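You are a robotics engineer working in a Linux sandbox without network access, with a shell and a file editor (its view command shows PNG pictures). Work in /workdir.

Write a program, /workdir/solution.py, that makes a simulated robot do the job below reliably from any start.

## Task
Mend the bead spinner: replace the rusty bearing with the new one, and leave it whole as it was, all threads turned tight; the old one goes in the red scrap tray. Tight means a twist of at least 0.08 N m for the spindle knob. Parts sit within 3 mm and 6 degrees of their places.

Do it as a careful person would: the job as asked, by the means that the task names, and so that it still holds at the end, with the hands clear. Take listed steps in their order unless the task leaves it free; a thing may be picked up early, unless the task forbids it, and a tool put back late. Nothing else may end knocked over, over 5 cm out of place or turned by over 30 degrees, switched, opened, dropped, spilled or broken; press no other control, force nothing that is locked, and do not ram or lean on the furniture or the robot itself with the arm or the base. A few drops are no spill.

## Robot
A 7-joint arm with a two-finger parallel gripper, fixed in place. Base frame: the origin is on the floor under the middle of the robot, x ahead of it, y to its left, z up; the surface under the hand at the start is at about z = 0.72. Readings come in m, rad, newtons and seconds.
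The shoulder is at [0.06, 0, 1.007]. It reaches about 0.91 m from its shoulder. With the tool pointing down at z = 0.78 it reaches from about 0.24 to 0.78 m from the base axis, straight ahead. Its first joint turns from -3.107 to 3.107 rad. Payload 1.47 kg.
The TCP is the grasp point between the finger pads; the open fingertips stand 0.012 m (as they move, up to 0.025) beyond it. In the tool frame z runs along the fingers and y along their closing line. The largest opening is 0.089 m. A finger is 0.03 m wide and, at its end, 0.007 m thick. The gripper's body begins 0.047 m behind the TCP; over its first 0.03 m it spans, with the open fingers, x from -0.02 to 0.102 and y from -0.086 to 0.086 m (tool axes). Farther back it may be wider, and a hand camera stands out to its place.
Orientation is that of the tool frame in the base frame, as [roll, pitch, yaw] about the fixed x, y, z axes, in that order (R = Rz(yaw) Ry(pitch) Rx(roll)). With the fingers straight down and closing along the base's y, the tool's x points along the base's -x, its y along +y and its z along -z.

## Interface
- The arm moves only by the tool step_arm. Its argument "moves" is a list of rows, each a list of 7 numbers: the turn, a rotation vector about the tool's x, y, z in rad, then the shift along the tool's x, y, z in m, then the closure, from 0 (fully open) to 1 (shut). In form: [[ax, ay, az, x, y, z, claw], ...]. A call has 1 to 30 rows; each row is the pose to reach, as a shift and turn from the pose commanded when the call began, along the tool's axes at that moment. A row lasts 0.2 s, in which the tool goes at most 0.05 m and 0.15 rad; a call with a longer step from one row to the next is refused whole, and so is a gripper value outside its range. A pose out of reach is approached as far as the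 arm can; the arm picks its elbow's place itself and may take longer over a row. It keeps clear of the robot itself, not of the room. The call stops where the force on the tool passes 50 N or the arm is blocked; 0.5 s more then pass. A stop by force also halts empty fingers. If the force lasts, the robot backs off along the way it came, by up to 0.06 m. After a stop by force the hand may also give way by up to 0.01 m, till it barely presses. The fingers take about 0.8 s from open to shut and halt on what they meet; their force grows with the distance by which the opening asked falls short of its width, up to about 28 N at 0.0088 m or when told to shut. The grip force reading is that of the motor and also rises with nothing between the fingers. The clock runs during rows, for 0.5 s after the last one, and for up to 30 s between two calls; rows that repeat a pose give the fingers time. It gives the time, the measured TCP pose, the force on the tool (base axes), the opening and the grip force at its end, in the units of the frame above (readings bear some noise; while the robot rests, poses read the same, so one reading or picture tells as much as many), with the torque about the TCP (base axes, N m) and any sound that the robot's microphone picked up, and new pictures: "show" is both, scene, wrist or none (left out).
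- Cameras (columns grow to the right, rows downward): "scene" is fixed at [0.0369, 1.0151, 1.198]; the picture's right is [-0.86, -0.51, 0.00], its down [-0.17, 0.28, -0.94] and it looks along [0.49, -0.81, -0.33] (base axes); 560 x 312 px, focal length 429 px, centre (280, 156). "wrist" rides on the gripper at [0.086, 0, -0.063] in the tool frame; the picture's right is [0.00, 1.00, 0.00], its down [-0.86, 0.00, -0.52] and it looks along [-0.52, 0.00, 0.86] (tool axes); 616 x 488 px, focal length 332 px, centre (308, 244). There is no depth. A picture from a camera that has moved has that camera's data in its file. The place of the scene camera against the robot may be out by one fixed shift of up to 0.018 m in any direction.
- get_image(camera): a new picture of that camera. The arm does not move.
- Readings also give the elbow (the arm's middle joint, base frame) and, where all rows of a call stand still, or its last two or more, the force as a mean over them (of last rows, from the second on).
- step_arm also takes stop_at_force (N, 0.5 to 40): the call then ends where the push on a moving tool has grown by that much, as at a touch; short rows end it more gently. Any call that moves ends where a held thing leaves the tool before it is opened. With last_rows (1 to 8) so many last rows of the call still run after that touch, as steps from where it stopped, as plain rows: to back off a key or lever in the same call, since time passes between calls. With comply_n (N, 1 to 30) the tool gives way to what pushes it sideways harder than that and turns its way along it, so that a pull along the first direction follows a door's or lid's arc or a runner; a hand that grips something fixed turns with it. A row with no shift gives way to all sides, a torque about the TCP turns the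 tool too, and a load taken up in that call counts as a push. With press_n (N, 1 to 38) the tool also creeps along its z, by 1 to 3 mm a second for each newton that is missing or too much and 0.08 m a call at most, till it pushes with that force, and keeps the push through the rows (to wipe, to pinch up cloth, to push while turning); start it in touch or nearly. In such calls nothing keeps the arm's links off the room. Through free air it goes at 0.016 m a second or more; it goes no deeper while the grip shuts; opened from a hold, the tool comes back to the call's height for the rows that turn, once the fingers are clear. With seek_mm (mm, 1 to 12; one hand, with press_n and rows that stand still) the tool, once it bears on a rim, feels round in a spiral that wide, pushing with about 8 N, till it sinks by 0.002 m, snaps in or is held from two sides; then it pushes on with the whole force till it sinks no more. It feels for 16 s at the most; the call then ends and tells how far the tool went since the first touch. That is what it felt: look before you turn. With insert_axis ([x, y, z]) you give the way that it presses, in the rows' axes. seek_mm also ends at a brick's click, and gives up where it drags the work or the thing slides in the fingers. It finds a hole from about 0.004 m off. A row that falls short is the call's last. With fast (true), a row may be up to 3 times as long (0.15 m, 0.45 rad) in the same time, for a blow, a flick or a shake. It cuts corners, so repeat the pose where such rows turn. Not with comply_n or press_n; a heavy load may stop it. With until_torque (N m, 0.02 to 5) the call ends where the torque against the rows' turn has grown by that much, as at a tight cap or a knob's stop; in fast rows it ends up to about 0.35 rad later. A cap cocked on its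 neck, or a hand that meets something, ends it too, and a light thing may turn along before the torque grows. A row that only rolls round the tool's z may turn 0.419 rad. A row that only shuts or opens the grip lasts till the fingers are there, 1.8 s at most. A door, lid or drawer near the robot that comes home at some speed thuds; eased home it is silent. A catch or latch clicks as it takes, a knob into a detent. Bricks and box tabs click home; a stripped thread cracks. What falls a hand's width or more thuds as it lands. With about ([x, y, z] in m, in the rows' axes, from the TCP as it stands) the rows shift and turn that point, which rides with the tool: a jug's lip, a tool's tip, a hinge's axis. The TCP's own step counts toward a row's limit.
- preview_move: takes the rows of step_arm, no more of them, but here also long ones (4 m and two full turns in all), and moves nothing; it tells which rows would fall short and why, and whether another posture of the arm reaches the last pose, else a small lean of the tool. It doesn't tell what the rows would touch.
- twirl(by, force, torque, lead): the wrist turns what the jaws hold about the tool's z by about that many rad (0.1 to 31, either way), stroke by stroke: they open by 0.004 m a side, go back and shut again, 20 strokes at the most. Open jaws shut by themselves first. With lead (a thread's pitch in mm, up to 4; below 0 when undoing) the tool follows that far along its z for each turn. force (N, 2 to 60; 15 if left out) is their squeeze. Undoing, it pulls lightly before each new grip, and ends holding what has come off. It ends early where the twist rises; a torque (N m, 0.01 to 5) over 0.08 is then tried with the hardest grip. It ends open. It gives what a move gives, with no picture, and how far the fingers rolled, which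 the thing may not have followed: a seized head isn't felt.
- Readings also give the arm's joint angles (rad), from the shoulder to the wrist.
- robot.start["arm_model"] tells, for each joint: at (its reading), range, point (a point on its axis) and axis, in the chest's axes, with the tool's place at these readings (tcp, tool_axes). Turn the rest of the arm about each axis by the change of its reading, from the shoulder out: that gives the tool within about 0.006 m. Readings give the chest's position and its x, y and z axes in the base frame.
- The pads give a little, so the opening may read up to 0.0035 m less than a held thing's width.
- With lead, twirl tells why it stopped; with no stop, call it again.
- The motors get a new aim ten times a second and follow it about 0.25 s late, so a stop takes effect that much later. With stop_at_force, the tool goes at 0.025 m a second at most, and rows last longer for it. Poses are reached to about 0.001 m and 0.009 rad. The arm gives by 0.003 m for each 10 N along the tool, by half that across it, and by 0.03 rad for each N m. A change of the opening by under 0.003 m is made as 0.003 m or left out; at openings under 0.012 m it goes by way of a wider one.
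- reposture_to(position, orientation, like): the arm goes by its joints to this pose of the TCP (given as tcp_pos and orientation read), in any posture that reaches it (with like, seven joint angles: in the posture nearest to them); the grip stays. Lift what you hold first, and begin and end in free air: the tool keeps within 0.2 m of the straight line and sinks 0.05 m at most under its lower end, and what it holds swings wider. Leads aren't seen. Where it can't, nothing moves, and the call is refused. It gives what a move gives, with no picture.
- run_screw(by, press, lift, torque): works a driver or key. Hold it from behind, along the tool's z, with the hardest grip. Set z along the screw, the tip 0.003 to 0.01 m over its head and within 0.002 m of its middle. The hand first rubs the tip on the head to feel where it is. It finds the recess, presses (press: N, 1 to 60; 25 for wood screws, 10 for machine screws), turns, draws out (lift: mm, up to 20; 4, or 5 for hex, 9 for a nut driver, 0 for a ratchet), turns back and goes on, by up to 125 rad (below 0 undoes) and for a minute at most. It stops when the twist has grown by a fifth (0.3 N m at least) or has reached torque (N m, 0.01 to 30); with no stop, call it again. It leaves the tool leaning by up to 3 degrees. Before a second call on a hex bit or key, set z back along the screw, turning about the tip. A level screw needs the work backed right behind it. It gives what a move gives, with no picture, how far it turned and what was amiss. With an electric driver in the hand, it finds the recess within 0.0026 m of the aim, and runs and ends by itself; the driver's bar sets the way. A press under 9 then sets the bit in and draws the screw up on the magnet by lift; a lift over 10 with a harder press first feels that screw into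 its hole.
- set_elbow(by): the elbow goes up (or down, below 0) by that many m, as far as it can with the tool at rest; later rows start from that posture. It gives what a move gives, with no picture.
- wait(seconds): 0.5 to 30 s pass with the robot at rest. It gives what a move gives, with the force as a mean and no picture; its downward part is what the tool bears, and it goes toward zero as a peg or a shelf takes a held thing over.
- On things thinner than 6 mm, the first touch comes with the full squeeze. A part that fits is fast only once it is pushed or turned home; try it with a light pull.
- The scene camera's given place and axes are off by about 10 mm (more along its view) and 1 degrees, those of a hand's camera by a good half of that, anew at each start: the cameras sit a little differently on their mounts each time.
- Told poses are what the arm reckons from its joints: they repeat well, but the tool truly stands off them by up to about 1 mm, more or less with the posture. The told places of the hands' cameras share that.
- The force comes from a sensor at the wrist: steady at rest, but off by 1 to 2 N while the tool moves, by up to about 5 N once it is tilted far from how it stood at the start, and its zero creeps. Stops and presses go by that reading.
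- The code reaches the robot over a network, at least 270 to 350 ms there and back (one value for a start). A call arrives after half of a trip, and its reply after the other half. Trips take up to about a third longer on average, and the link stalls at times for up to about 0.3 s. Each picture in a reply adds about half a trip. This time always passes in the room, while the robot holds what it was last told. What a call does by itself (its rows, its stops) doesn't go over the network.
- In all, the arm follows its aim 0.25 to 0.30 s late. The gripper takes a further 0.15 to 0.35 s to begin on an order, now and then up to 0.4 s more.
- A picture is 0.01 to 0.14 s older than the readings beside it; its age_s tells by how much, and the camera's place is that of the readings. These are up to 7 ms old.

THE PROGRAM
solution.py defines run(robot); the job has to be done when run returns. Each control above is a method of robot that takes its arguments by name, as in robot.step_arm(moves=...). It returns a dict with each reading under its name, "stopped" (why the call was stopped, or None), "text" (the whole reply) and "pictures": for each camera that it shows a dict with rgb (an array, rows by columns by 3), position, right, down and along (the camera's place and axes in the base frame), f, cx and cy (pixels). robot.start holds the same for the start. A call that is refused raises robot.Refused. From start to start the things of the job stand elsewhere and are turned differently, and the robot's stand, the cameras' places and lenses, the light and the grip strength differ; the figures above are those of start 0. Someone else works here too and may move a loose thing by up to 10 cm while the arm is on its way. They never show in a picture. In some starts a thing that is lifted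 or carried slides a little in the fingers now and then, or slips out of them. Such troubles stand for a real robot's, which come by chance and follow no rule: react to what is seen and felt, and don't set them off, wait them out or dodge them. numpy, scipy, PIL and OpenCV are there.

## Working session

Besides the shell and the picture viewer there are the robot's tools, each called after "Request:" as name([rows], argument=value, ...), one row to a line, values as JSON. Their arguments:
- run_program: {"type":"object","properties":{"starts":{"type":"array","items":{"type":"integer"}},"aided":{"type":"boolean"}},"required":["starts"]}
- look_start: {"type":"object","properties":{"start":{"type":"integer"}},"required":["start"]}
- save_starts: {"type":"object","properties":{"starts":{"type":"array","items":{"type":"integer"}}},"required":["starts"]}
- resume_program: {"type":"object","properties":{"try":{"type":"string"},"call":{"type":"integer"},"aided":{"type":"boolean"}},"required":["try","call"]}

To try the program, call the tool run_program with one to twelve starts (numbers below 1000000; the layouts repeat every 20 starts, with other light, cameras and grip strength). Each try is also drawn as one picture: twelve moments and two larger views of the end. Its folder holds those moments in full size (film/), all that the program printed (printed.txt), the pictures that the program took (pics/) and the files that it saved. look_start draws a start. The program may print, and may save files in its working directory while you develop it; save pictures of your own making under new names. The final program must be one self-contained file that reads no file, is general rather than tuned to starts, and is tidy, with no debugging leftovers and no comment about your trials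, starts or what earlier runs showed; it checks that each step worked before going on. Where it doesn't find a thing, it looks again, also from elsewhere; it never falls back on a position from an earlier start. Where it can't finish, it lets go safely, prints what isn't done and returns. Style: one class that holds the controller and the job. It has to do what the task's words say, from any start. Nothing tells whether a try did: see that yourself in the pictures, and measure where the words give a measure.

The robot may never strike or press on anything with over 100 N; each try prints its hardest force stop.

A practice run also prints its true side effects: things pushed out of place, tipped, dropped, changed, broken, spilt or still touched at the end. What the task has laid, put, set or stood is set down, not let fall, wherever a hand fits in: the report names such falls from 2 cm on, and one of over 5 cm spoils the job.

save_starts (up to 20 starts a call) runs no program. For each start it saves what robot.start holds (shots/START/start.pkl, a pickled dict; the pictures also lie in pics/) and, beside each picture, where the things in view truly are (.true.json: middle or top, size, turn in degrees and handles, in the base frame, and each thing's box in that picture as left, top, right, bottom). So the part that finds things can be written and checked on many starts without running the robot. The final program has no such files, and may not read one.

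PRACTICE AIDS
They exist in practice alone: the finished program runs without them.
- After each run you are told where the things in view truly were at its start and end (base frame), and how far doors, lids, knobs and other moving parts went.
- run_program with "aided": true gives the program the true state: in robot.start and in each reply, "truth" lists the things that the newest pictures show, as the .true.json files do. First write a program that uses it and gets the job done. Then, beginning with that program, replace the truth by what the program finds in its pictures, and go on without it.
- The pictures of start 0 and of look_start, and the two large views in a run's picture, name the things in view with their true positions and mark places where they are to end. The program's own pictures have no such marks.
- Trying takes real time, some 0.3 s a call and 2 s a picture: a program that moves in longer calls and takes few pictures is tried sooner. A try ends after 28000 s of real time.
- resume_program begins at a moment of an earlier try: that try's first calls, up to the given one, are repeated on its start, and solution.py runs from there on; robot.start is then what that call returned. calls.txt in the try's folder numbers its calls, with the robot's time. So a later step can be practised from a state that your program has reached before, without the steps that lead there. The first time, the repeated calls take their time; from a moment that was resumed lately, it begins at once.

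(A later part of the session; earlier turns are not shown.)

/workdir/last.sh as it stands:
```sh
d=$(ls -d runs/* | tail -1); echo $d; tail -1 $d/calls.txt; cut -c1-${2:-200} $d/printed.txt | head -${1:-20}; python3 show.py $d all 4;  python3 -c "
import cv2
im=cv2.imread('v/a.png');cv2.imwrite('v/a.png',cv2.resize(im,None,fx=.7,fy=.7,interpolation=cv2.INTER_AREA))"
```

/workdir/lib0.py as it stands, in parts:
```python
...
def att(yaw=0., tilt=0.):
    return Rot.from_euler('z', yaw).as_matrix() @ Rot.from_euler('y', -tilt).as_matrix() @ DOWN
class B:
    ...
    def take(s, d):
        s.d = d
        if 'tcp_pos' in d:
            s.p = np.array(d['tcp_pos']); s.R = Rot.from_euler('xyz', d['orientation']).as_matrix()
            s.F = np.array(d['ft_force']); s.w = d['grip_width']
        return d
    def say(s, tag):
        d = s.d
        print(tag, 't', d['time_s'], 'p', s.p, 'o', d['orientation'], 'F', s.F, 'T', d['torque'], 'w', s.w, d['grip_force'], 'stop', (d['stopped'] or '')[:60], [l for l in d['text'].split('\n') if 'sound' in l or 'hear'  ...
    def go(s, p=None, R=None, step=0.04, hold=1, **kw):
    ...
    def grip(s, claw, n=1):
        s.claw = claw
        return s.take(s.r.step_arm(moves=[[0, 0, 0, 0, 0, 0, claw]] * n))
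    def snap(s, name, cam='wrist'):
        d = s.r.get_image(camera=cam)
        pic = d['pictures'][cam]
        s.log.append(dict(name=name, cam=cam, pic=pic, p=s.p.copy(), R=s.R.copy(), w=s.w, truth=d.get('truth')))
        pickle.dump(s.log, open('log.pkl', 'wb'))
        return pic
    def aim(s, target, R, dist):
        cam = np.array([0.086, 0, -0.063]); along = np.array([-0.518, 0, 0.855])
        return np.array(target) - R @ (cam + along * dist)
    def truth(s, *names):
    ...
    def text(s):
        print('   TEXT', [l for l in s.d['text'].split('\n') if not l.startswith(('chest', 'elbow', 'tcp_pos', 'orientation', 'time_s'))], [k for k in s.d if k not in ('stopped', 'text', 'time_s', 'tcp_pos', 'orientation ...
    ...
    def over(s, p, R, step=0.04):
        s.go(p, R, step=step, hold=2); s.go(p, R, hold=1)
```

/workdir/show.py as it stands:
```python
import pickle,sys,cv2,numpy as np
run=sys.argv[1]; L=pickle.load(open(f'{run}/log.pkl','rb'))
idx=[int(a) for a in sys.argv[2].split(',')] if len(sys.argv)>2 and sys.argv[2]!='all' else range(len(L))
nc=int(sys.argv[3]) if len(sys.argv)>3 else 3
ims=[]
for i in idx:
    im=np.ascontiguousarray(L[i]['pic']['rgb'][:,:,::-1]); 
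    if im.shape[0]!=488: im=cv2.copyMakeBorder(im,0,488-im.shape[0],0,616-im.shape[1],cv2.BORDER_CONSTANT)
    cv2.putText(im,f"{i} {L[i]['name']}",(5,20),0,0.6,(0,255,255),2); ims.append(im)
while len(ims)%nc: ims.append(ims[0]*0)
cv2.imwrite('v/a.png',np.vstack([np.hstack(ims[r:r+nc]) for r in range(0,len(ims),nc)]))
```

```bash
cd /workdir; bash last.sh 22 150
```

```text
runs/007_start0
264 581.2 s get_image
bearing (1.5, 0) xy 0.9 0.1 z 0.8632 F -0.4 0.3 1.1 stop
bearing (0, 1.5) xy -0.1 0.7 z 0.8626 F 0.0 -1.2 0.9 stop
bearing (-2.5, 0) xy -1.2 0.1 z 0.8485 F 3.0 0.0 1.6 
bearing (0, -2.5) xy -0.7 -1.2 z 0.863 F 0.2 1.5 1.7 stop
bearing (3.5, 0) xy 3.2 0.4 z 0.8736 F 0.4 -0.1 0.9 stop
bearing (0, 3.5) xy -0.0 4.4 z 0.8736 F 0.6 -0.1 1.5 stop
   TRUTH new bearing {'centre': [0.489, 0.265, 0.882], 'yaw': -90.0, 'tilt': 0, 'foot_top_z': [0.877, 0.888]}
seat t 427.0 p [0.4817 0.2702 0.8015] o [3.136, 0.607, 2.091] F [-0.1 -0.7  1.1] T [0.09, 0.07, 0.01] w 0.0277 27.8 stop stopped in row 22: the force 
   TRUTH new bearing {'centre': [0.485, 0.264, 0.779], 'yaw': -90.0, 'tilt': 0, 'foot_top_z': [0.774, 0.785]}
bowl t 443.6 p [0.4849 0.0939 0.7926] o [3.136, 0.007, 2.843] F [ 0.2 -0.4  0.4] T [0.03, 0.01, -0.02] w 0.0218 27.7 stop  []
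   TRUTH spinner bowl {'centre': [0.484, 0.264, 0.904], 'yaw': -92.0, 'tilt': 1, 'foot_top_z': [0.883, 0.926]}
bowl (1.5, 0) xy 1.3 -0.1 z 0.8892 F -0.4 0.3 -0.4 
bowl (0, -2.5) xy 0.4 -1.0 z 0.8947 F 0.7 3.2 -1.0 stop
bowl (-2.5, 0) xy -1.1 -0.1 z 0.9073 F 1.0 -0.1 -0.7 stop
bowl (0, 3.5) xy 0.3 3.9 z 0.9198 F -0.4 0.1 0.5 stop
   TRUTH spinner bowl {'centre': [0.485, 0.267, 0.895], 'yaw': -92.0, 'tilt': 4, 'foot_top_z': [0.871, 0.92]}
seat t 484.5 p [0.4854 0.2638 0.8363] o [-3.14, 0.002, 2.847] F [ 0.2 -0.2  1.1] T [-0.01, -0.05, -0.01] w 0.0215 28.1 stop stopped in row 19: the for
   TRUTH spinner bowl {'centre': [0.485, 0.264, 0.806], 'yaw': -92.0, 'tilt': 0, 'foot_top_z': [0.785, 0.827]}
sleeve t 498.8 p [0.3551 0.0439 0.7835] o [3.138, 0.002, 2.84] F [-0.5  0.4  0.4] T [-0.06, -0.06, -0.01] w 0.0175 28.0 stop  []
   TRUTH twirl grip {'centre': [0.484, 0.264, 0.899], 'yaw': -93.0, 'tilt': 0, 'foot_top_z': [0.884, 0.914]}
sleeve (1.5, 0) xy 1.4 0.0 z 0.891 F -0.9 0.1 0.6 stop
sleeve (0, -2.5) xy -0.3 -2.5 z 0.9015 F -0.6 1.2 0.4 stop
```

```bash
cd /workdir
cat > e6.py <<'E'
def run(robot):
    b = B(robot); b.take(robot.wait(seconds=0.5)); b.claw = 1.0
    S = np.array([0.4815, 0.261, 0.0]); Z = np.array([0, 0, 1.]); R = att(-0.3)
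    b.go(b.p + Z * 0.012, step=0.006)
    b.go(S + Z * 0.90, R, step=0.005); b.go(S + Z * 0.895, R, step=0.005); b.go(S + Z * 0.88, R, step=0.003, hold=0, stop_at_force=5); b.say('knob on'); b.truth('spindle knob', 'spinner foot')
    for by in (6.28, 25, 12):
        b.take(robot.twirl(by=by, lead=1.0, force=15, torque=0.12)); b.say('twirl'); b.text()
        b.truth('spindle knob', 'spinner foot')
        if b.d['stopped']: break
E
cat lib0.py e6.py > solution.py
```

```text
(no output)
```

Request:
resume_program(try="007_start0", call=264, aided=true)

```text
start 0: the program ran to its end; ended at 592 s after 10 calls; force stops 0; side effects: none; picture: runs/008_start0/film.png
truly, at the start (base frame, m): new bearing middle [0.355, 0.404, 0.753], turned -90.0 degrees; spinner bowl middle [0.485, 0.264, 0.806], turned -90.0 degrees; twirl grip middle [0.485, 0.264, 0.842], turned -90.0 degrees; spindle knob middle [0.485, 0.264, 0.867], turned -90.0 degrees; red scrap tray top [0.495, 0.464, 0.748], turned 90.0 degrees; spinner foot middle [0.485, 0.264, 0.806], turned -90.0 degrees; bead spinner project board middle [0.435, 0.264, 0.737], turned -90.0 degrees; red scrap tray middle [0.495, 0.464, 0.756], turned -90.0 degrees; bead spinner leaflet middle [0.778, 0.334, 0.853], turned -105.0 degrees
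truly, at the end (base frame, m): spinner bowl middle [0.485, 0.264, 0.806], turned -93.0 degrees; twirl grip middle [0.485, 0.264, 0.842], turned -107.0 degrees; spindle knob middle [0.355, 0.124, 0.756], turned -108.0 degrees; rusty bearing middle [0.496, 0.465, 0.753], turned -92.0 degrees; red scrap tray top [0.495, 0.464, 0.748], turned 90.0 degrees; spinner foot middle [0.485, 0.264, 0.806], turned -90.0 degrees; bead spinner project board middle [0.435, 0.264, 0.737], turned -90.0 degrees; red scrap tray middle [0.495, 0.464, 0.756], turned -90.0 degrees; bead spinner leaflet middle [0.778, 0.334, 0.853], turned -105.0 degrees
knob on t 587.9 p [0.4809 0.2606 0.8925] o [-3.136, -0.007, 2.847] F [-0.7  0.4  1.4] T [-0.08, -0.06, -0.02] w 0.0 22.7 stop stopped in row 4: the force on the tool changed by as much a []
   TRUTH spindle knob {'centre': [0.355, 0.124, 0.756], 'yaw': -108.0, 'tilt': 0, 'foot_top_z': [0.748, 0.765]}
   TRUTH spinner foot {'centre': [0.485, 0.264, 0.806], 'yaw': -90.0, 'tilt': 0, 'foot_top_z': [0.744, 0.868]}
twirl t 591.3 p [0.4812 0.2606 0.8925] o [-3.138, 0.0, 2.843] F [-0.5  0.6  0.8] T [-0.09, -0.06, -0.01] w 0.0 22.6 stop the jaws are shut, and hold nothing []
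   TEXT ['ft_force: [-0.5, 0.6, 0.8]', 'mean force: [-0.4, 0.63, 0.75]', 'torque: [-0.09, -0.06, -0.01]', 'grip_width: 0.0', 'grip_force: 22.6', 'joint angles: [0.288, 0.178, 0.278, 2.056, -0.065, 0.92, -2.241]', 'fingers rolled: 0.0', 'strokes: 0', 'stopped: the jaws are shut, and hold nothing'] ['fingers rolled', 'strokes']
   TRUTH spindle knob {'centre': [0.355, 0.124, 0.756], 'yaw': -108.0, 'tilt': 0, 'foot_top_z': [0.748, 0.765]}
   TRUTH spinner foot {'centre': [0.485, 0.264, 0.806], 'yaw': -90.0, 'tilt': 0, 'foot_top_z': [0.744, 0.868]}
```

```bash
cd /workdir; bash last.sh 6 400
```

```text
runs/008_start0
274 592.1 s get_image
knob on t 587.9 p [0.4809 0.2606 0.8925] o [-3.136, -0.007, 2.847] F [-0.7  0.4  1.4] T [-0.08, -0.06, -0.02] w 0.0 22.7 stop stopped in row 4: the force on the tool changed by as much a []
   TRUTH spindle knob {'centre': [0.355, 0.124, 0.756], 'yaw': -108.0, 'tilt': 0, 'foot_top_z': [0.748, 0.765]}
   TRUTH spinner foot {'centre': [0.485, 0.264, 0.806], 'yaw': -90.0, 'tilt': 0, 'foot_top_z': [0.744, 0.868]}
twirl t 591.3 p [0.4812 0.2606 0.8925] o [-3.138, 0.0, 2.843] F [-0.5  0.6  0.8] T [-0.09, -0.06, -0.01] w 0.0 22.6 stop the jaws are shut, and hold nothing []
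   TEXT ['ft_force: [-0.5, 0.6, 0.8]', 'mean force: [-0.4, 0.63, 0.75]', 'torque: [-0.09, -0.06, -0.01]', 'grip_width: 0.0', 'grip_force: 22.6', 'joint angles: [0.288, 0.178, 0.278, 2.056, -0.065, 0.92, -2.241]', 'fingers rolled: 0.0', 'strokes: 0', 'stopped: the jaws are shut, and hold nothing'] ['fingers rolled', 'strokes']
   TRUTH spindle knob {'centre': [0.355, 0.124, 0.756], 'yaw': -108.0, 'tilt': 0, 'foot_top_z': [0.748, 0.765]}
```

```bash
cd /workdir
cat > e6.py <<'E'
def run(robot):
    b = B(robot); b.take(robot.wait(seconds=0.5)); b.claw = 1.0; b.say('begin')
    S = np.array([0.485, 0.264, 0.0]); Z = np.array([0, 0, 1.]); R = att(-0.3); P1 = S + [-0.13, -0.14, 0]
    b.go(b.p + Z * 0.03, step=0.01); b.claw = 0.55
    b.go(P1 + Z * 0.92, R); b.over(P1 + Z * 0.81, R); b.go(P1 + Z * 0.78, R, 0.008); b.go(P1 + Z * 0.771, R, 0.004); b.grip(1.0); b.say('knob')
    b.go(P1 + Z * 0.92, R, 0.02); b.go(S + Z * 0.91, R); b.truth('spindle knob')
    b.go(S + Z * 0.90, R, step=0.005); b.go(S + Z * 0.895, R, step=0.005); b.go(S + Z * 0.88, R, step=0.003, hold=0, stop_at_force=5); b.say('knob on'); b.truth('spindle knob', 'spinner foot')
    for by in (6.28, 25, 12):
        b.take(robot.twirl(by=by, lead=1.0, force=15, torque=0.12)); b.say('twirl'); b.text()
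        b.truth('spindle knob', 'spinner foot')
        if b.d['stopped']: break
    b.grip(1.0); b.take(robot.wait(seconds=0.5)); b.say('held')
    for i in range(3):
        b.take(robot.step_arm(moves=[[0, 0, 0.02 * k, 0, 0, 0, 1.0] for k in range(1, 5)], until_torque=0.1)); b.say('try'); b.text()
        b.truth('spindle knob', 'spinner foot')
        if b.d['stopped']: break
    b.grip(0.55); b.go(b.p + Z * 0.05)
E
cat lib0.py e6.py > solution.py
```

```text
(no output)
```

Request:
resume_program(try="007_start0", call=264, aided=true)

```text
start 0: the program ran to its end; ended at 622 s after 33 calls; force stops 0; side effects: none; picture: runs/009_start0/film.png
truly, at the start (base frame, m): new bearing middle [0.355, 0.404, 0.753], turned -90.0 degrees; spinner bowl middle [0.485, 0.264, 0.806], turned -90.0 degrees; twirl grip middle [0.485, 0.264, 0.842], turned -90.0 degrees; spindle knob middle [0.485, 0.264, 0.867], turned -90.0 degrees; red scrap tray top [0.495, 0.464, 0.748], turned 90.0 degrees; spinner foot middle [0.485, 0.264, 0.806], turned -90.0 degrees; bead spinner project board middle [0.435, 0.264, 0.737], turned -90.0 degrees; red scrap tray middle [0.495, 0.464, 0.756], turned -90.0 degrees; bead spinner leaflet middle [0.778, 0.334, 0.853], turned -105.0 degrees
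truly, at the end (base frame, m): spinner bowl middle [0.485, 0.264, 0.806], turned -93.0 degrees; twirl grip middle [0.485, 0.264, 0.842], turned -107.0 degrees; spindle knob middle [0.355, 0.125, 0.756], turned -106.0 degrees; rusty bearing middle [0.496, 0.465, 0.753], turned -92.0 degrees; red scrap tray top [0.495, 0.464, 0.748], turned 90.0 degrees; spinner foot middle [0.485, 0.264, 0.806], turned -90.0 degrees; bead spinner project board middle [0.435, 0.264, 0.737], turned -90.0 degrees; red scrap tray middle [0.495, 0.464, 0.756], turned -90.0 degrees; bead spinner leaflet middle [0.778, 0.334, 0.853], turned -105.0 degrees
2]', 'torque: [-0.05, -0.07, -0.01]', 'grip_width: 0.0', 'grip_force: 22.2', 'joint angles: [0.318, 0.19, 0.251, 2.039, -0.065, 0.92, -2.234]', 'fingers rolled: 0.0', 'strokes: 0', 'stopped: the jaws are shut, and hold nothing'] ['fingers rolled', 'strokes']
   TRUTH spindle knob {'centre': [0.355, 0.125, 0.756], 'yaw': -106.0, 'tilt': 0, 'foot_top_z': [0.748, 0.765]}
   TRUTH spinner foot {'centre': [0.485, 0.264, 0.806], 'yaw': -90.0, 'tilt': 0, 'foot_top_z': [0.744, 0.868]}
held t 610.7 p [0.485  0.2644 0.8923] o [-3.14, 0.004, 2.838] F [-0.5  0.2  0.6] T [-0.03, -0.07, -0.01] w 0.0 22.4 stop  []
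try t 612.3 p [0.4851 0.2642 0.8923] o [3.14, -0.002, 2.761] F [-0.3  0.4  0.5] T [-0.05, -0.02, -0.01] w 0.0 22.7 stop  []
   TEXT ['ft_force: [-0.3, 0.4, 0.5]', 'torque: [-0.05, -0.02, -0.01]', 'grip_width: 0.0', 'grip_force: 22.7', 'joint angles: [0.321, 0.19, 0.246, 2.039, -0.054, 0.92, -2.166]', "joints allow a turn about the tool's z of: [5.236, -0.873]"] ["joints allow a turn about the tool's z of"]
   TRUTH spindle knob {'centre': [0.355, 0.125, 0.756], 'yaw': -106.0, 'tilt': 0, 'foot_top_z': [0.748, 0.765]}
   TRUTH spinner foot {'centre': [0.485, 0.264, 0.806], 'yaw': -90.0, 'tilt': 0, 'foot_top_z': [0.744, 0.868]}
try t 615.0 p [0.4852 0.2641 0.8923] o [3.14, -0.002, 2.679] F [-0.3  0.7  0.9] T [-0.1, -0.04, -0.01] w 0.0 22.9 stop  []
   TEXT ['ft_force: [-0.3, 0.7, 0.9]', 'torque: [-0.1, -0.04, -0.01]', 'grip_width: 0.0', 'grip_force: 22.9', 'joint angles: [0.326, 0.188, 0.239, 2.039, -0.052, 0.92, -2.086]', "joints allow a turn about the tool's z of: [5.236, -1.047]"] ["joints allow a turn about the tool's z of"]
   TRUTH spindle knob {'centre': [0.355, 0.125, 0.756], 'yaw': -106.0, 'tilt': 0, 'foot_top_z': [0.748, 0.765]}
   TRUTH spinner foot {'centre': [0.485, 0.264, 0.806], 'yaw': -90.0, 'tilt': 0, 'foot_top_z': [0.744, 0.868]}
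try t 617.7 p [0.4853 0.2639 0.8923] o [3.14, -0.002, 2.602] F [0.  0.7 0.6] T [-0.09, 0.01, -0.01] w 0.0 22.7 stop  []
   TEXT ['ft_force: [0.0, 0.7, 0.6]', 'torque: [-0.09, 0.01, -0.01]', 'grip_width: 0.0', 'grip_force: 22.7', 'joint angles: [0.332, 0.188, 0.234, 2.039, -0.051, 0.92, -2.011]', "joints allow a turn about the tool's z of: [5.061, -1.047]"] ["joints allow a turn about the tool's z of"]
   TRUTH spindle knob {'centre': [0.355, 0.125, 0.756], 'yaw': -106.0, 'tilt': 0, 'foot_top_z': [0.748, 0.765]}
   TRUTH spinner foot {'centre': [0.485, 0.264, 0.806], 'yaw': -90.0, 'tilt': 0, 'foot_top_z': [0.744, 0.868]}
```

```bash
cd /workdir; bash last.sh 14 460
```

```text
runs/009_start0
297 621.8 s step_arm
begin t 582.0 p [0.4852 0.2655 0.8941] o [3.14, -0.002, 2.838] F [-0.6  0.6  0.8] T [-0.08, -0.08, -0.01] w 0.0 23.2 stop  []
knob t 594.2 p [0.3552 0.1238 0.771 ] o [-3.136, 0.0, 2.845] F [-0.7  0.5  0.7] T [-0.07, -0.07, -0.01] w 0.0218 27.6 stop  []
   TRUTH spindle knob {'centre': [0.355, 0.125, 0.756], 'yaw': -106.0, 'tilt': 0, 'foot_top_z': [0.748, 0.765]}
knob on t 603.9 p [0.4849 0.2644 0.8923] o [-3.138, 0.004, 2.838] F [-0.9  0.2  1.7] T [-0.07, -0.07, -0.01] w 0.0 22.2 stop stopped in row 4: the force on the tool changed by as much a []
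   TRUTH spindle knob {'centre': [0.355, 0.125, 0.756], 'yaw': -106.0, 'tilt': 0, 'foot_top_z': [0.748, 0.765]}
   TRUTH spinner foot {'centre': [0.485, 0.264, 0.806], 'yaw': -90.0, 'tilt': 0, 'foot_top_z': [0.744, 0.868]}
twirl t 607.3 p [0.485  0.2644 0.8923] o [-3.14, 0.004, 2.838] F [-0.5  0.4  0.8] T [-0.05, -0.07, -0.01] w 0.0 22.2 stop the jaws are shut, and hold nothing []
   TEXT ['ft_force: [-0.5, 0.4, 0.8]', 'mean force: [-0.57, 0.41, 0.72]', 'torque: [-0.05, -0.07, -0.01]', 'grip_width: 0.0', 'grip_force: 22.2', 'joint angles: [0.318, 0.19, 0.251, 2.039, -0.065, 0.92, -2.234]', 'fingers rolled: 0.0', 'strokes: 0', 'stopped: the jaws are shut, and hold nothing'] ['fingers rolled', 'strokes']
   TRUTH spindle knob {'centre': [0.355, 0.125, 0.756], 'yaw': -106.0, 'tilt': 0, 'foot_top_z': [0.748, 0.765]}
   TRUTH spinner foot {'centre': [0.485, 0.264, 0.806], 'yaw': -90.0, 'tilt': 0, 'foot_top_z': [0.744, 0.868]}
held t 610.7 p [0.485  0.2644 0.8923] o [-3.14, 0.004, 2.838] F [-0.5  0.2  0.6] T [-0.03, -0.07, -0.01] w 0.0 22.4 stop  []
try t 612.3 p [0.4851 0.2642 0.8923] o [3.14, -0.002, 2.761] F [-0.3  0.4  0.5] T [-0.05, -0.02, -0.01] w 0.0 22.7 stop  []
   TEXT ['ft_force: [-0.3, 0.4, 0.5]', 'torque: [-0.05, -0.02, -0.01]', 'grip_width: 0.0', 'grip_force: 22.7', 'joint angles: [0.321, 0.19, 0.246, 2.039, -0.054, 0.92, -2.166]', "joints allow a turn about the tool's z of: [5.236, -0.873]"] ["joints allow a turn about the tool's z of"]
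   TRUTH spindle knob {'centre': [0.355, 0.125, 0.756], 'yaw': -106.0, 'tilt': 0, 'foot_top_z': [0.748, 0.765]}
```

```bash
cd /workdir; sed -n 262,282p runs/009_start0/calls.txt; ls runs/009_start0/film; cat > e6.py <<'E'
def run(robot):
    b = B(robot); b.take(robot.wait(seconds=0.5)); b.claw = 1.0; b.say('begin')
    S = np.array([0.485, 0.264, 0.0]); Z = np.array([0, 0, 1.]); R = att(-0.3); P1 = S + [-0.13, -0.14, 0]
    b.go(b.p + Z * 0.03, step=0.01); b.claw = 0.55
    b.go(P1 + Z * 0.92, R); b.over(P1 + Z * 0.81, R); b.go(P1 + Z * 0.78, R, 0.008); b.go(P1 + Z * 0.771, R, 0.004); b.grip(1.0); b.say('knob'); b.snap('held')
    for k in range(4):
        b.go(b.p + Z * 0.002, R, 0.001); b.say('up'); print(b.d['stopped'])
    b.snap('up')
    b.go(P1 + Z * 0.92, R, 0.02); b.say('up'); print(b.d['stopped']); b.truth('spindle knob')
E
cat lib0.py e6.py > solution.py
```

```text
262 580.4 s step_arm
263 580.7 s get_image
264 580.5 s get_image
265 582.0 s wait
266 583.8 s step_arm
267 585.9 s step_arm
268 587.8 s step_arm
269 589.0 s step_arm
270 590.9 s step_arm
271 592.6 s step_arm
272 594.2 s step_arm
273 596.0 s step_arm
274 598.2 s step_arm
275 598.6 s get_image
276 599.1 s get_image
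277 600.9 s step_arm
278 602.4 s step_arm
279 603.9 s step_arm
280 604.2 s get_image
281 604.7 s get_image
282 607.3 s twirl
00_580s.png
01_599s.png
02_599s.png
03_604s.png
04_608s.png
05_608s.png
06_613s.png
07_613s.png
08_615s.png
09_618s.png
10_618s.png
11_622s.png
```

Request:
resume_program(try="007_start0", call=264, aided=true)

```text
start 0: the program ran to its end; ended at 606 s after 17 calls; force stops 0; side effects: spinner knob is still touched; picture: runs/010_start0/film.png
truly, at the start (base frame, m): new bearing middle [0.355, 0.404, 0.753], turned -90.0 degrees; spinner bowl middle [0.485, 0.264, 0.806], turned -90.0 degrees; twirl grip middle [0.485, 0.264, 0.842], turned -90.0 degrees; spindle knob middle [0.485, 0.264, 0.867], turned -90.0 degrees; red scrap tray top [0.495, 0.464, 0.748], turned 90.0 degrees; spinner foot middle [0.485, 0.264, 0.806], turned -90.0 degrees; bead spinner project board middle [0.435, 0.264, 0.737], turned -90.0 degrees; red scrap tray middle [0.495, 0.464, 0.756], turned -90.0 degrees; bead spinner leaflet middle [0.778, 0.334, 0.853], turned -105.0 degrees
truly, at the end (base frame, m): spinner bowl middle [0.485, 0.264, 0.806], turned -93.0 degrees; twirl grip middle [0.485, 0.264, 0.842], turned -107.0 degrees; spindle knob middle [0.356, 0.124, 0.906], turned -108.0 degrees; rusty bearing middle [0.496, 0.465, 0.753], turned -92.0 degrees; red scrap tray top [0.495, 0.464, 0.748], turned 90.0 degrees; bead spinner project board middle [0.435, 0.264, 0.737], turned -90.0 degrees; spinner foot middle [0.485, 0.264, 0.806], turned -90.0 degrees; red scrap tray middle [0.495, 0.464, 0.756], turned -90.0 degrees
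begin t 582.0 p [0.4852 0.2655 0.8941] o [3.14, -0.002, 2.838] F [-0.6  0.4  0.8] T [-0.07, -0.07, -0.01] w 0.0 23.2 stop  []
knob t 594.2 p [0.3549 0.1243 0.771 ] o [-3.138, -0.003, 2.838] F [-0.4  0.3  0.7] T [-0.06, -0.03, -0.01] w 0.0218 27.6 stop  []
up t 596.4 p [0.3549 0.1244 0.7733] o [3.138, 0.002, 2.838] F [-0.3  0.3  0.2] T [-0.04, -0.03, -0.02] w 0.0218 28.1 stop  []
None
up t 598.1 p [0.3553 0.1243 0.7752] o [-3.138, -0.004, 2.847] F [-0.6  0.4  0.4] T [-0.06, -0.07, -0.02] w 0.0218 27.9 stop  []
None
up t 599.7 p [0.3552 0.1243 0.7769] o [3.138, 0.001, 2.838] F [-0.4  0.4  0.1] T [-0.06, -0.04, -0.02] w 0.0218 28.0 stop  []
None
up t 601.4 p [0.355  0.1242 0.779 ] o [3.138, 0.002, 2.846] F [-0.4  0.3  0.1] T [-0.04, -0.04, -0.02] w 0.0218 27.9 stop  []
None
up t 604.6 p [0.3555 0.1245 0.9203] o [-3.14, -0.001, 2.838] F [0.1 0.4 0.2] T [-0.06, 0.02, -0.01] w 0.0218 27.7 stop  []
None
   TRUTH spindle knob {'centre': [0.356, 0.124, 0.905], 'yaw': -108.0, 'tilt': 0, 'foot_top_z': [0.897, 0.914]}
```

```bash
cd /workdir; bash last.sh 0 460
```

```text
runs/010_start0
281 605.4 s get_image
```

View /workdir/v/a.png

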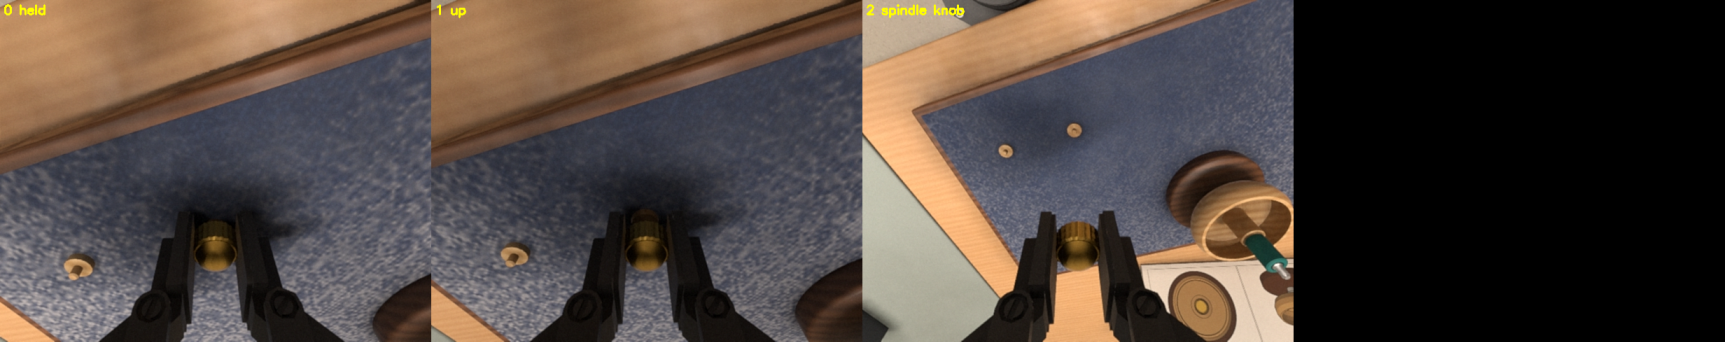

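```bash
cd /workdir
cat > e6.py <<'E'
def run(robot):
    b = B(robot); b.take(robot.wait(seconds=0.5)); b.claw = 1.0; b.say('begin')
    S = np.array([0.485, 0.264, 0.0]); Z = np.array([0, 0, 1.]); R = att(-0.3); P1 = S + [-0.13, -0.14, 0]
    b.go(b.p + Z * 0.03, step=0.01); b.claw = 0.55
    b.go(P1 + Z * 0.92, R); b.over(P1 + Z * 0.81, R); b.go(P1 + Z * 0.78, R, 0.008); b.go(P1 + Z * 0.773, R, 0.004); b.grip(1.0); b.say('knob')
    b.go(b.p + Z * 0.01, R, 0.0015); b.say('up')
    b.go(P1 + Z * 0.92, R, 0.02); b.go(S + Z * 0.91, R); b.truth('spindle knob')
    if b.w < 0.01: return
    b.go(S + Z * 0.90, R, step=0.005); b.go(S + Z * 0.897, R, step=0.005); b.go(S + Z * 0.88, R, step=0.003, hold=0, stop_at_force=5); b.say('knob on'); b.truth('spindle knob', 'spinner foot')
    for by in (6.28, 25, 12):
        b.take(robot.twirl(by=by, lead=1.0, force=15, torque=0.12)); b.say('twirl'); b.text()
        b.truth('spindle knob', 'spinner foot')
        if b.d['stopped']: break
    b.grip(1.0); b.take(robot.wait(seconds=0.5)); b.say('held')
    for i in range(3):
        b.take(robot.step_arm(moves=[[0, 0, 0.02 * k, 0, 0, 0, 1.0] for k in range(1, 5)], until_torque=0.1)); b.say('try')
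        b.truth('spindle knob', 'spinner foot')
        if b.d['stopped']: break
    b.grip(0.55); b.go(b.p + Z * 0.05)
E
cat lib0.py e6.py > solution.py
```

```text
(no output)
```

Request:
resume_program(try="007_start0", call=264, aided=true)

```text
start 0: the program ran to its end; ended at 756 s after 40 calls; force stops 0; side effects: none; picture: runs/011_start0/film.png
truly, at the start (base frame, m): new bearing middle [0.355, 0.404, 0.753], turned -90.0 degrees; spinner bowl middle [0.485, 0.264, 0.806], turned -90.0 degrees; twirl grip middle [0.485, 0.264, 0.842], turned -90.0 degrees; spindle knob middle [0.485, 0.264, 0.867], turned -90.0 degrees; red scrap tray top [0.495, 0.464, 0.748], turned 90.0 degrees; spinner foot middle [0.485, 0.264, 0.806], turned -90.0 degrees; bead spinner project board middle [0.435, 0.264, 0.737], turned -90.0 degrees; red scrap tray middle [0.495, 0.464, 0.756], turned -90.0 degrees; bead spinner leaflet middle [0.778, 0.334, 0.853], turned -105.0 degrees
truly, at the end (base frame, m): spinner bowl middle [0.485, 0.264, 0.806], turned -93.0 degrees; twirl grip middle [0.485, 0.264, 0.842], turned -107.0 degrees; spindle knob middle [0.485, 0.264, 0.867], turned -19.0 degrees; rusty bearing middle [0.496, 0.465, 0.753], turned -92.0 degrees; red scrap tray top [0.495, 0.464, 0.748], turned 90.0 degrees; spinner foot middle [0.485, 0.264, 0.806], turned -90.0 degrees; bead spinner project board middle [0.435, 0.264, 0.737], turned -90.0 degrees; red scrap tray middle [0.495, 0.464, 0.756], turned -90.0 degrees; bead spinner leaflet middle [0.778, 0.334, 0.853], turned -105.0 degrees
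w': -90.0, 'tilt': 0, 'foot_top_z': [0.744, 0.868]}
twirl t 689.9 p [0.4848 0.2634 0.8872] o [-3.136, -0.011, -2.223] F [-0.5  0.9  0.6] T [-0.13, -0.05, -0.01] w 0.0328 0.2 stop  []
   TEXT ['ft_force: [-0.5, 0.9, 0.6]', 'mean force: [-0.45, 0.85, 0.61]', 'torque: [-0.13, -0.05, -0.01]', 'grip_width: 0.0328', 'grip_force: 0.2', 'joint angles: [0.56, 0.194, -0.002, 2.04, -0.01, 0.915, 2.787]', 'fingers rolled: 17.628', 'strokes: 7'] ['fingers rolled', 'strokes']
   TRUTH spindle knob {'centre': [0.485, 0.264, 0.869], 'yaw': -38.0, 'tilt': 0, 'foot_top_z': [0.86, 0.877]}
   TRUTH spinner foot {'centre': [0.485, 0.264, 0.806], 'yaw': -90.0, 'tilt': 0, 'foot_top_z': [0.744, 0.868]}
twirl t 740.8 p [0.4851 0.2634 0.8861] o [3.135, -0.009, -1.663] F [-0.6  0.6  0.4] T [-0.08, -0.07, -0.01] w 0.0328 0.1 stop  []
   TEXT ['ft_force: [-0.6, 0.6, 0.4]', 'mean force: [-0.5, 0.71, 0.55]', 'torque: [-0.08, -0.07, -0.01]', 'grip_width: 0.0328', 'grip_force: 0.1', 'joint angles: [0.506, 0.199, 0.052, 2.037, -0.016, 0.916, 2.231]', 'fingers rolled: 12.008', 'strokes: 5'] ['fingers rolled', 'strokes']
   TRUTH spindle knob {'centre': [0.485, 0.264, 0.867], 'yaw': -6.0, 'tilt': 0, 'foot_top_z': [0.858, 0.875]}
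   TRUTH spinner foot {'centre': [0.485, 0.264, 0.806], 'yaw': -90.0, 'tilt': 0, 'foot_top_z': [0.744, 0.868]}
held t 744.8 p [0.4852 0.2634 0.8861] o [3.135, -0.009, -1.663] F [-0.7  0.8  0.6] T [-0.11, -0.09, 0.0] w 0.0218 27.9 stop  []
try t 746.5 p [0.4851 0.2634 0.8861] o [3.135, -0.009, -1.743] F [-0.6  0.9  0.5] T [-0.09, -0.05, 0.0] w 0.0218 27.9 stop  []
   TRUTH spindle knob {'centre': [0.485, 0.264, 0.867], 'yaw': -11.0, 'tilt': 0, 'foot_top_z': [0.858, 0.875]}
   TRUTH spinner foot {'centre': [0.485, 0.264, 0.806], 'yaw': -90.0, 'tilt': 0, 'foot_top_z': [0.744, 0.868]}
try t 749.2 p [0.4851 0.2634 0.8861] o [3.134, -0.009, -1.82] F [-0.6  0.9  0.3] T [-0.09, -0.06, 0.01] w 0.0218 28.0 stop  []
   TRUTH spindle knob {'centre': [0.485, 0.264, 0.867], 'yaw': -15.0, 'tilt': 0, 'foot_top_z': [0.858, 0.875]}
   TRUTH spinner foot {'centre': [0.485, 0.264, 0.806], 'yaw': -90.0, 'tilt': 0, 'foot_top_z': [0.744, 0.868]}
try t 751.8 p [0.4851 0.2634 0.8861] o [3.135, -0.009, -1.901] F [-0.7  0.3 -0.1] T [-0.04, -0.07, 0.01] w 0.0218 28.2 stop  []
   TRUTH spindle knob {'centre': [0.485, 0.264, 0.867], 'yaw': -19.0, 'tilt': 0, 'foot_top_z': [0.858, 0.875]}
   TRUTH spinner foot {'centre': [0.485, 0.264, 0.806], 'yaw': -90.0, 'tilt': 0, 'foot_top_z': [0.744, 0.868]}
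```

```bash
cd /workdir; bash last.sh 16 420
```

```text
runs/011_start0
304 755.8 s step_arm
begin t 582.0 p [0.4852 0.2655 0.8941] o [3.14, -0.002, 2.838] F [-0.6  0.6  0.8] T [-0.08, -0.08, -0.01] w 0.0 23.2 stop  []
knob t 594.0 p [0.3554 0.1236 0.7735] o [-3.138, 0.0, 2.845] F [-0.8  0.7  0.7] T [-0.09, -0.09, -0.02] w 0.0218 27.6 stop  []
up t 596.5 p [0.3551 0.1241 0.7828] o [3.14, -0.005, 2.837] F [-0.5  0.1  0.1] T [-0.01, -0.06, -0.02] w 0.0218 27.5 stop  []
   TRUTH spindle knob {'centre': [0.485, 0.264, 0.893], 'yaw': -108.0, 'tilt': 1, 'foot_top_z': [0.884, 0.901]}
knob on t 606.6 p [0.4851 0.2638 0.8894] o [3.14, -0.004, 2.839] F [-0.7  0.1  0.8] T [-0.07, -0.05, -0.03] w 0.0218 27.4 stop stopped in row 5: the force on the tool changed by as much a []
   TRUTH spindle knob {'centre': [0.485, 0.264, 0.873], 'yaw': -108.0, 'tilt': 0, 'foot_top_z': [0.864, 0.881]}
   TRUTH spinner foot {'centre': [0.485, 0.264, 0.806], 'yaw': -90.0, 'tilt': 0, 'foot_top_z': [0.744, 0.868]}
twirl t 627.4 p [0.4856 0.2637 0.8889] o [3.141, -0.002, -0.3] F [-0.7  0.4  0.8] T [-0.05, -0.1, -0.01] w 0.0328 0.0 stop  []
   TEXT ['ft_force: [-0.7, 0.4, 0.8]', 'mean force: [-0.68, 0.32, 0.77]', 'torque: [-0.05, -0.1, -0.01]', 'grip_width: 0.0328', 'grip_force: 0.0', 'joint angles: [0.485, 0.188, 0.073, 2.046, -0.019, 0.908, 0.869]', 'fingers rolled: 6.283', 'strokes: 3'] ['fingers rolled', 'strokes']
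   TRUTH spindle knob {'centre': [0.485, 0.264, 0.872], 'yaw': -108.0, 'tilt': 0, 'foot_top_z': [0.863, 0.88]}
   TRUTH spinner foot {'centre': [0.485, 0.264, 0.806], 'yaw': -90.0, 'tilt': 0, 'foot_top_z': [0.744, 0.868]}
twirl t 689.9 p [0.4848 0.2634 0.8872] o [-3.136, -0.011, -2.223] F [-0.5  0.9  0.6] T [-0.13, -0.05, -0.01] w 0.0328 0.2 stop  []
   TEXT ['ft_force: [-0.5, 0.9, 0.6]', 'mean force: [-0.45, 0.85, 0.61]', 'torque: [-0.13, -0.05, -0.01]', 'grip_width: 0.0328', 'grip_force: 0.2', 'joint angles: [0.56, 0.194, -0.002, 2.04, -0.01, 0.915, 2.787]', 'fingers rolled: 17.628', 'strokes: 7'] ['fingers rolled', 'strokes']
   TRUTH spindle knob {'centre': [0.485, 0.264, 0.869], 'yaw': -38.0, 'tilt': 0, 'foot_top_z': [0.86, 0.877]}
   TRUTH spinner foot {'centre': [0.485, 0.264, 0.806], 'yaw': -90.0, 'tilt': 0, 'foot_top_z': [0.744, 0.868]}
twirl t 740.8 p [0.4851 0.2634 0.8861] o [3.135, -0.009, -1.663] F [-0.6  0.6  0.4] T [-0.08, -0.07, -0.01] w 0.0328 0.1 stop  []
```

```bash
cd /workdir
cat > e7.py <<'E'
def run(robot):
    b = B(robot); Z = np.array([0, 0, 1.])
    S = np.array([o['centre'] for o in robot.start['truth'] if o['name'] == 'spinner bowl'][0]); S[2] = 0
    R = att(-1.57); b.claw = 0.55
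    b.go(S + Z * 1.0, R); b.over(S + Z * 0.92, R); b.go(S + Z * 0.895, R, 0.01); b.go(S + Z * 0.883, R, 0.004); b.grip(1.0); b.say('grip')
    def turn(a, **kw):
        n = max(1, int(abs(a) / 0.05))
        b.take(robot.step_arm(moves=[[0, 0, a * k / n, 0, 0, 0, 1.0] for k in range(1, n + 1)], **kw))
        o = b.d['orientation'][2]; t0 = b.d['torque'][2]; st = b.d['stopped']
        b.take(robot.wait(seconds=0.5))
        print('turn', a, 'yaw', round(math.degrees(o), 1), 'Tz', t0, b.d['torque'][2], b.d['mean force'], st)
    for a in (0.05, 0.05, -0.1, -0.1, -0.2, -0.3, -0.4, -0.5): turn(a)
    b.truth('spindle knob', 'spinner foot')
    for a in (0.3, 0.3, 0.2, 0.2, 0.1, 0.1, 0.1, 0.1): turn(a)
    b.truth('spindle knob', 'spinner foot')
    turn(-1.0)
    b.grip(0.6)
    b.take(robot.twirl(by=6, lead=1.0, force=15, torque=0.12)); b.say('twirl'); b.text()
    b.truth('spindle knob', 'spinner foot')
    b.grip(1.0); b.say('grip')
    for a in (0.05, 0.05, 0.05, 0.05): 
        turn(a); b.truth('spindle knob', 'spinner foot')
    b.grip(0.55); b.go(b.p + Z * 0.05)
E
cat lib0.py e7.py > solution.py
```

```text
(no output)
```

Request:
run_program(starts=[2], aided=true)

```text
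start 2: the program ran to its end; ended at 107 s after 67 calls; force stops 0; side effects: none; picture: runs/012_start2/film.png
truly, at the start (base frame, m): new bearing middle [0.355, 0.454, 0.753], turned -90.0 degrees; spinner bowl middle [0.485, 0.314, 0.806], turned -90.0 degrees; twirl grip middle [0.485, 0.314, 0.842], turned -90.0 degrees; spindle knob middle [0.485, 0.314, 0.867], turned -90.0 degrees; red scrap tray top [0.495, 0.514, 0.748], turned 90.0 degrees; spinner foot middle [0.485, 0.314, 0.806], turned -90.0 degrees; bead spinner project board middle [0.435, 0.314, 0.737], turned -90.0 degrees; red scrap tray middle [0.495, 0.514, 0.756], turned -90.0 degrees
truly, at the end (base frame, m): new bearing middle [0.355, 0.454, 0.753], turned -90.0 degrees; spinner bowl middle [0.485, 0.314, 0.806], turned -90.0 degrees; twirl grip middle [0.485, 0.314, 0.842], turned -90.0 degrees; spindle knob middle [0.485, 0.314, 0.867], turned -90.0 degrees; red scrap tray top [0.495, 0.514, 0.748], turned 90.0 degrees; spinner foot middle [0.485, 0.314, 0.806], turned -90.0 degrees; bead spinner project board middle [0.435, 0.314, 0.737], turned -90.0 degrees; red scrap tray middle [0.495, 0.514, 0.756], turned -90.0 degrees; bead spinner leaflet middle [0.757, 0.359, 0.853], turned -102.0 degrees
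 None
turn 0.1 yaw 113.2 Tz 0.01 0.0 [0.13, 0.0, -0.04] None
turn 0.1 yaw 107.4 Tz 0.05 0.02 [0.12, 0.04, 0.1] None
turn 0.1 yaw 101.8 Tz 0.06 0.04 [0.09, 0.07, 0.02] None
turn 0.1 yaw 96.2 Tz 0.1 0.07 [0.09, -0.01, -0.03] None
   TRUTH spindle knob {'centre': [0.485, 0.314, 0.867], 'yaw': -79.0, 'tilt': 0, 'foot_top_z': [0.858, 0.875]}
   TRUTH spinner foot {'centre': [0.485, 0.314, 0.806], 'yaw': -90.0, 'tilt': 0, 'foot_top_z': [0.744, 0.868]}
turn -1.0 yaw 153.3 Tz -0.02 -0.01 [-0.02, 0.16, 0.11] None
twirl t 86.0 p [0.4855 0.3144 0.8835] o [-3.138, 0.004, 2.639] F [ 0.   0.1 -0.1] T [0.0, 0.01, -0.01] w 0.0336 0.1 stop the twist at the wrist rose to the torque asked for []
   TEXT ['ft_force: [0.0, 0.1, -0.1]', 'mean force: [-0.05, 0.11, -0.07]', 'torque: [0.0, 0.01, -0.01]', 'grip_width: 0.0336', 'grip_force: 0.1', 'joint angles: [0.456, 0.29, 0.199, 1.927, -0.077, 0.934, -1.948]', 'fingers rolled: 0.716', 'strokes: 2', 'stopped: the twist at the wrist rose to the torque asked for'] ['fingers rolled', 'strokes']
   TRUTH spindle knob {'centre': [0.485, 0.314, 0.867], 'yaw': -85.0, 'tilt': 0, 'foot_top_z': [0.858, 0.875]}
   TRUTH spinner foot {'centre': [0.485, 0.314, 0.806], 'yaw': -90.0, 'tilt': 0, 'foot_top_z': [0.744, 0.868]}
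grip t 88.9 p [0.4854 0.3144 0.8835] o [-3.138, 0.004, 2.639] F [0.  0.2 0. ] T [-0.03, 0.02, -0.01] w 0.0216 28.3 stop  []
turn 0.05 yaw 148.9 Tz 0.13 0.11 [0.01, -0.08, 0.03] None
   TRUTH spindle knob {'centre': [0.485, 0.314, 0.867], 'yaw': -87.0, 'tilt': 0, 'foot_top_z': [0.858, 0.875]}
   TRUTH spinner foot {'centre': [0.485, 0.314, 0.806], 'yaw': -90.0, 'tilt': 0, 'foot_top_z': [0.744, 0.868]}
turn 0.05 yaw 146.0 Tz 0.18 0.17 [0.12, -0.09, -0.13] None
   TRUTH spindle knob {'centre': [0.485, 0.314, 0.867], 'yaw': -90.0, 'tilt': 0, 'foot_top_z': [0.858, 0.875]}
   TRUTH spinner foot {'centre': [0.485, 0.314, 0.806], 'yaw': -90.0, 'tilt': 0, 'foot_top_z': [0.744, 0.868]}
turn 0.05 yaw 143.4 Tz 0.23 0.24 [0.07, -0.04, -0.01] None
   TRUTH spindle knob {'centre': [0.485, 0.314, 0.867], 'yaw': -90.0, 'tilt': 0, 'foot_top_z': [0.858, 0.875]}
   TRUTH spinner foot {'centre': [0.485, 0.314, 0.806], 'yaw': -90.0, 'tilt': 0, 'foot_top_z': [0.744, 0.868]}
turn 0.05 yaw 140.4 Tz 0.24 0.18 [-0.02, -0.2, 0.0] None
   TRUTH spindle knob {'centre': [0.485, 0.314, 0.867], 'yaw': -90.0, 'tilt': 0, 'foot_top_z': [0.858, 0.875]}
   TRUTH spinner foot {'centre': [0.485, 0.314, 0.806], 'yaw': -90.0, 'tilt': 0, 'foot_top_z': [0.744, 0.868]}
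```

```bash
cd /workdir; bash last.sh 30 420 | sed "s/'foot_top_z.*//"
```

```text
runs/012_start2
67 107.0 s step_arm
grip t 12.2 p [0.4853 0.3144 0.8832] o [3.14, 0.003, 1.574] F [ 0.8  0.2 -0.1] T [0.0, 0.0, 0.0] w 0.0221 28.1 stop  []
turn 0.05 yaw 87.9 Tz 0.17 0.15 [0.44, 0.2, 0.06] None
turn 0.05 yaw 84.7 Tz 0.14 0.1 [0.2, 0.06, 0.09] None
turn -0.1 yaw 89.9 Tz -0.11 -0.07 [-0.06, 0.29, 0.15] None
turn -0.1 yaw 95.9 Tz -0.12 -0.09 [0.16, 0.01, 0.0] None
turn -0.2 yaw 107.5 Tz -0.06 -0.04 [0.1, 0.02, -0.04] None
turn -0.3 yaw 124.5 Tz -0.01 0.0 [0.21, 0.02, 0.05] None
turn -0.4 yaw 147.6 Tz -0.01 0.0 [0.15, 0.27, 0.09] None
turn -0.5 yaw 176.0 Tz -0.01 0.01 [0.19, 0.04, 0.22] None
   TRUTH spindle knob {'centre': [0.485, 0.314, 0.867], 'yaw': 1.0, 'tilt': 0, 
   TRUTH spinner foot {'centre': [0.485, 0.314, 0.806], 'yaw': -90.0, 'tilt': 0, 
turn 0.3 yaw 159.1 Tz 0.0 -0.02 [0.07, 0.05, -0.08] None
turn 0.3 yaw 141.9 Tz 0.0 -0.01 [0.19, 0.08, -0.05] None
turn 0.2 yaw 130.2 Tz 0.02 0.01 [0.05, -0.03, 0.06] None
turn 0.2 yaw 118.9 Tz 0.0 0.0 [0.1, 0.07, -0.12] None
turn 0.1 yaw 113.2 Tz 0.01 0.0 [0.13, 0.0, -0.04] None
turn 0.1 yaw 107.4 Tz 0.05 0.02 [0.12, 0.04, 0.1] None
turn 0.1 yaw 101.8 Tz 0.06 0.04 [0.09, 0.07, 0.02] None
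turn 0.1 yaw 96.2 Tz 0.1 0.07 [0.09, -0.01, -0.03] None
   TRUTH spindle knob {'centre': [0.485, 0.314, 0.867], 'yaw': -79.0, 'tilt': 0, 
   TRUTH spinner foot {'centre': [0.485, 0.314, 0.806], 'yaw': -90.0, 'tilt': 0, 
turn -1.0 yaw 153.3 Tz -0.02 -0.01 [-0.02, 0.16, 0.11] None
twirl t 86.0 p [0.4855 0.3144 0.8835] o [-3.138, 0.004, 2.639] F [ 0.   0.1 -0.1] T [0.0, 0.01, -0.01] w 0.0336 0.1 stop the twist at the wrist rose to the torque asked for []
   TEXT ['ft_force: [0.0, 0.1, -0.1]', 'mean force: [-0.05, 0.11, -0.07]', 'torque: [0.0, 0.01, -0.01]', 'grip_width: 0.0336', 'grip_force: 0.1', 'joint angles: [0.456, 0.29, 0.199, 1.927, -0.077, 0.934, -1.948]', 'fingers rolled: 0.716', 'strokes: 2', 'stopped: the twist at the wrist rose to the torque asked for'] ['fingers rolled', 'strokes']
   TRUTH spindle knob {'centre': [0.485, 0.314, 0.867], 'yaw': -85.0, 'tilt': 0, 
   TRUTH spinner foot {'centre': [0.485, 0.314, 0.806], 'yaw': -90.0, 'tilt': 0, 
grip t 88.9 p [0.4854 0.3144 0.8835] o [-3.138, 0.004, 2.639] F [0.  0.2 0. ] T [-0.03, 0.02, -0.01] w 0.0216 28.3 stop  []
turn 0.05 yaw 148.9 Tz 0.13 0.11 [0.01, -0.08, 0.03] None
   TRUTH spindle knob {'centre': [0.485, 0.314, 0.867], 'yaw': -87.0, 'tilt': 0, 
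   TRUTH spinner foot {'centre': [0.485, 0.314, 0.806], 'yaw': -90.0, 'tilt': 0, 
```

```bash
cd /workdir
cat > e8.py <<'E'
def run(robot):
    b = B(robot); Z = np.array([0, 0, 1.])
    S = np.array([o['centre'] for o in robot.start['truth'] if o['name'] == 'spinner bowl'][0]); S[2] = 0
    print('S', S)
    def view(name, tgt, yaw, tilt, dist):
        R = att(yaw, tilt); p = b.aim(tgt, R, dist)
        b.go(p, R, hold=1); print(name, 'err', b.p - p, b.d['joint angles'], b.d['stopped'], b.d['time_s'])
        b.snap(name)
    R = att(0, -0.35); p = b.aim(S + [-0.05, 0, 0.744], R, 0.44)
    az = math.atan2(p[1], p[0] - 0.06)
    b.take(robot.reposture_to(position=list(p), orientation=list(Rot.from_matrix(R).as_euler('xyz')), like=[az, 0.1, 0, 1.5, 0, 1.8, az - 3.14])); b.say('repo'); print(p, b.d['joint angles'])
    b.snap('over')
    P = S + [-0.13, -0.18, 0.748]
    view('c0', P, 0, -0.2, 0.27)
    view('c1', P, 0, 0.0, 0.17)
    view('c2', P, -1.0, -0.5, 0.17)
    view('c3', P, -1.57, 0.15, 0.26)
    view('c4', P, -2.6, 0.0, 0.2)
    view('c5', P, -3.14, -0.4, 0.2)
    b.go(b.p + Z * 0.12)
    R = att(-1.57); b.go(S + Z * 0.98, R); b.snap('s98'); b.go(S + Z * 0.915, R); b.snap('s915')
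    view('stop', S + Z * 0.80, -1.57, -0.54, 0.21)
    b.go(S + Z * 0.96, R)
    N = S + [-0.13, 0.14, 0]
    b.go(N + Z * 0.96, R); b.go(N + Z * 0.86, R); b.snap('n86')
    Rt = att(math.atan2(N[1], N[0] - 0.06) - 1.57, 0.56); h = Rt @ np.array([0.009, 0, 0.02]); b.claw = 0.45
    b.go(N + Z * 0.81 - h, Rt); b.snap('ntilt'); print(b.d['joint angles'])
    b.go(b.p + Z * 0.12)
E
cat lib0.py e8.py > solution.py
```

```text
(no output)
```

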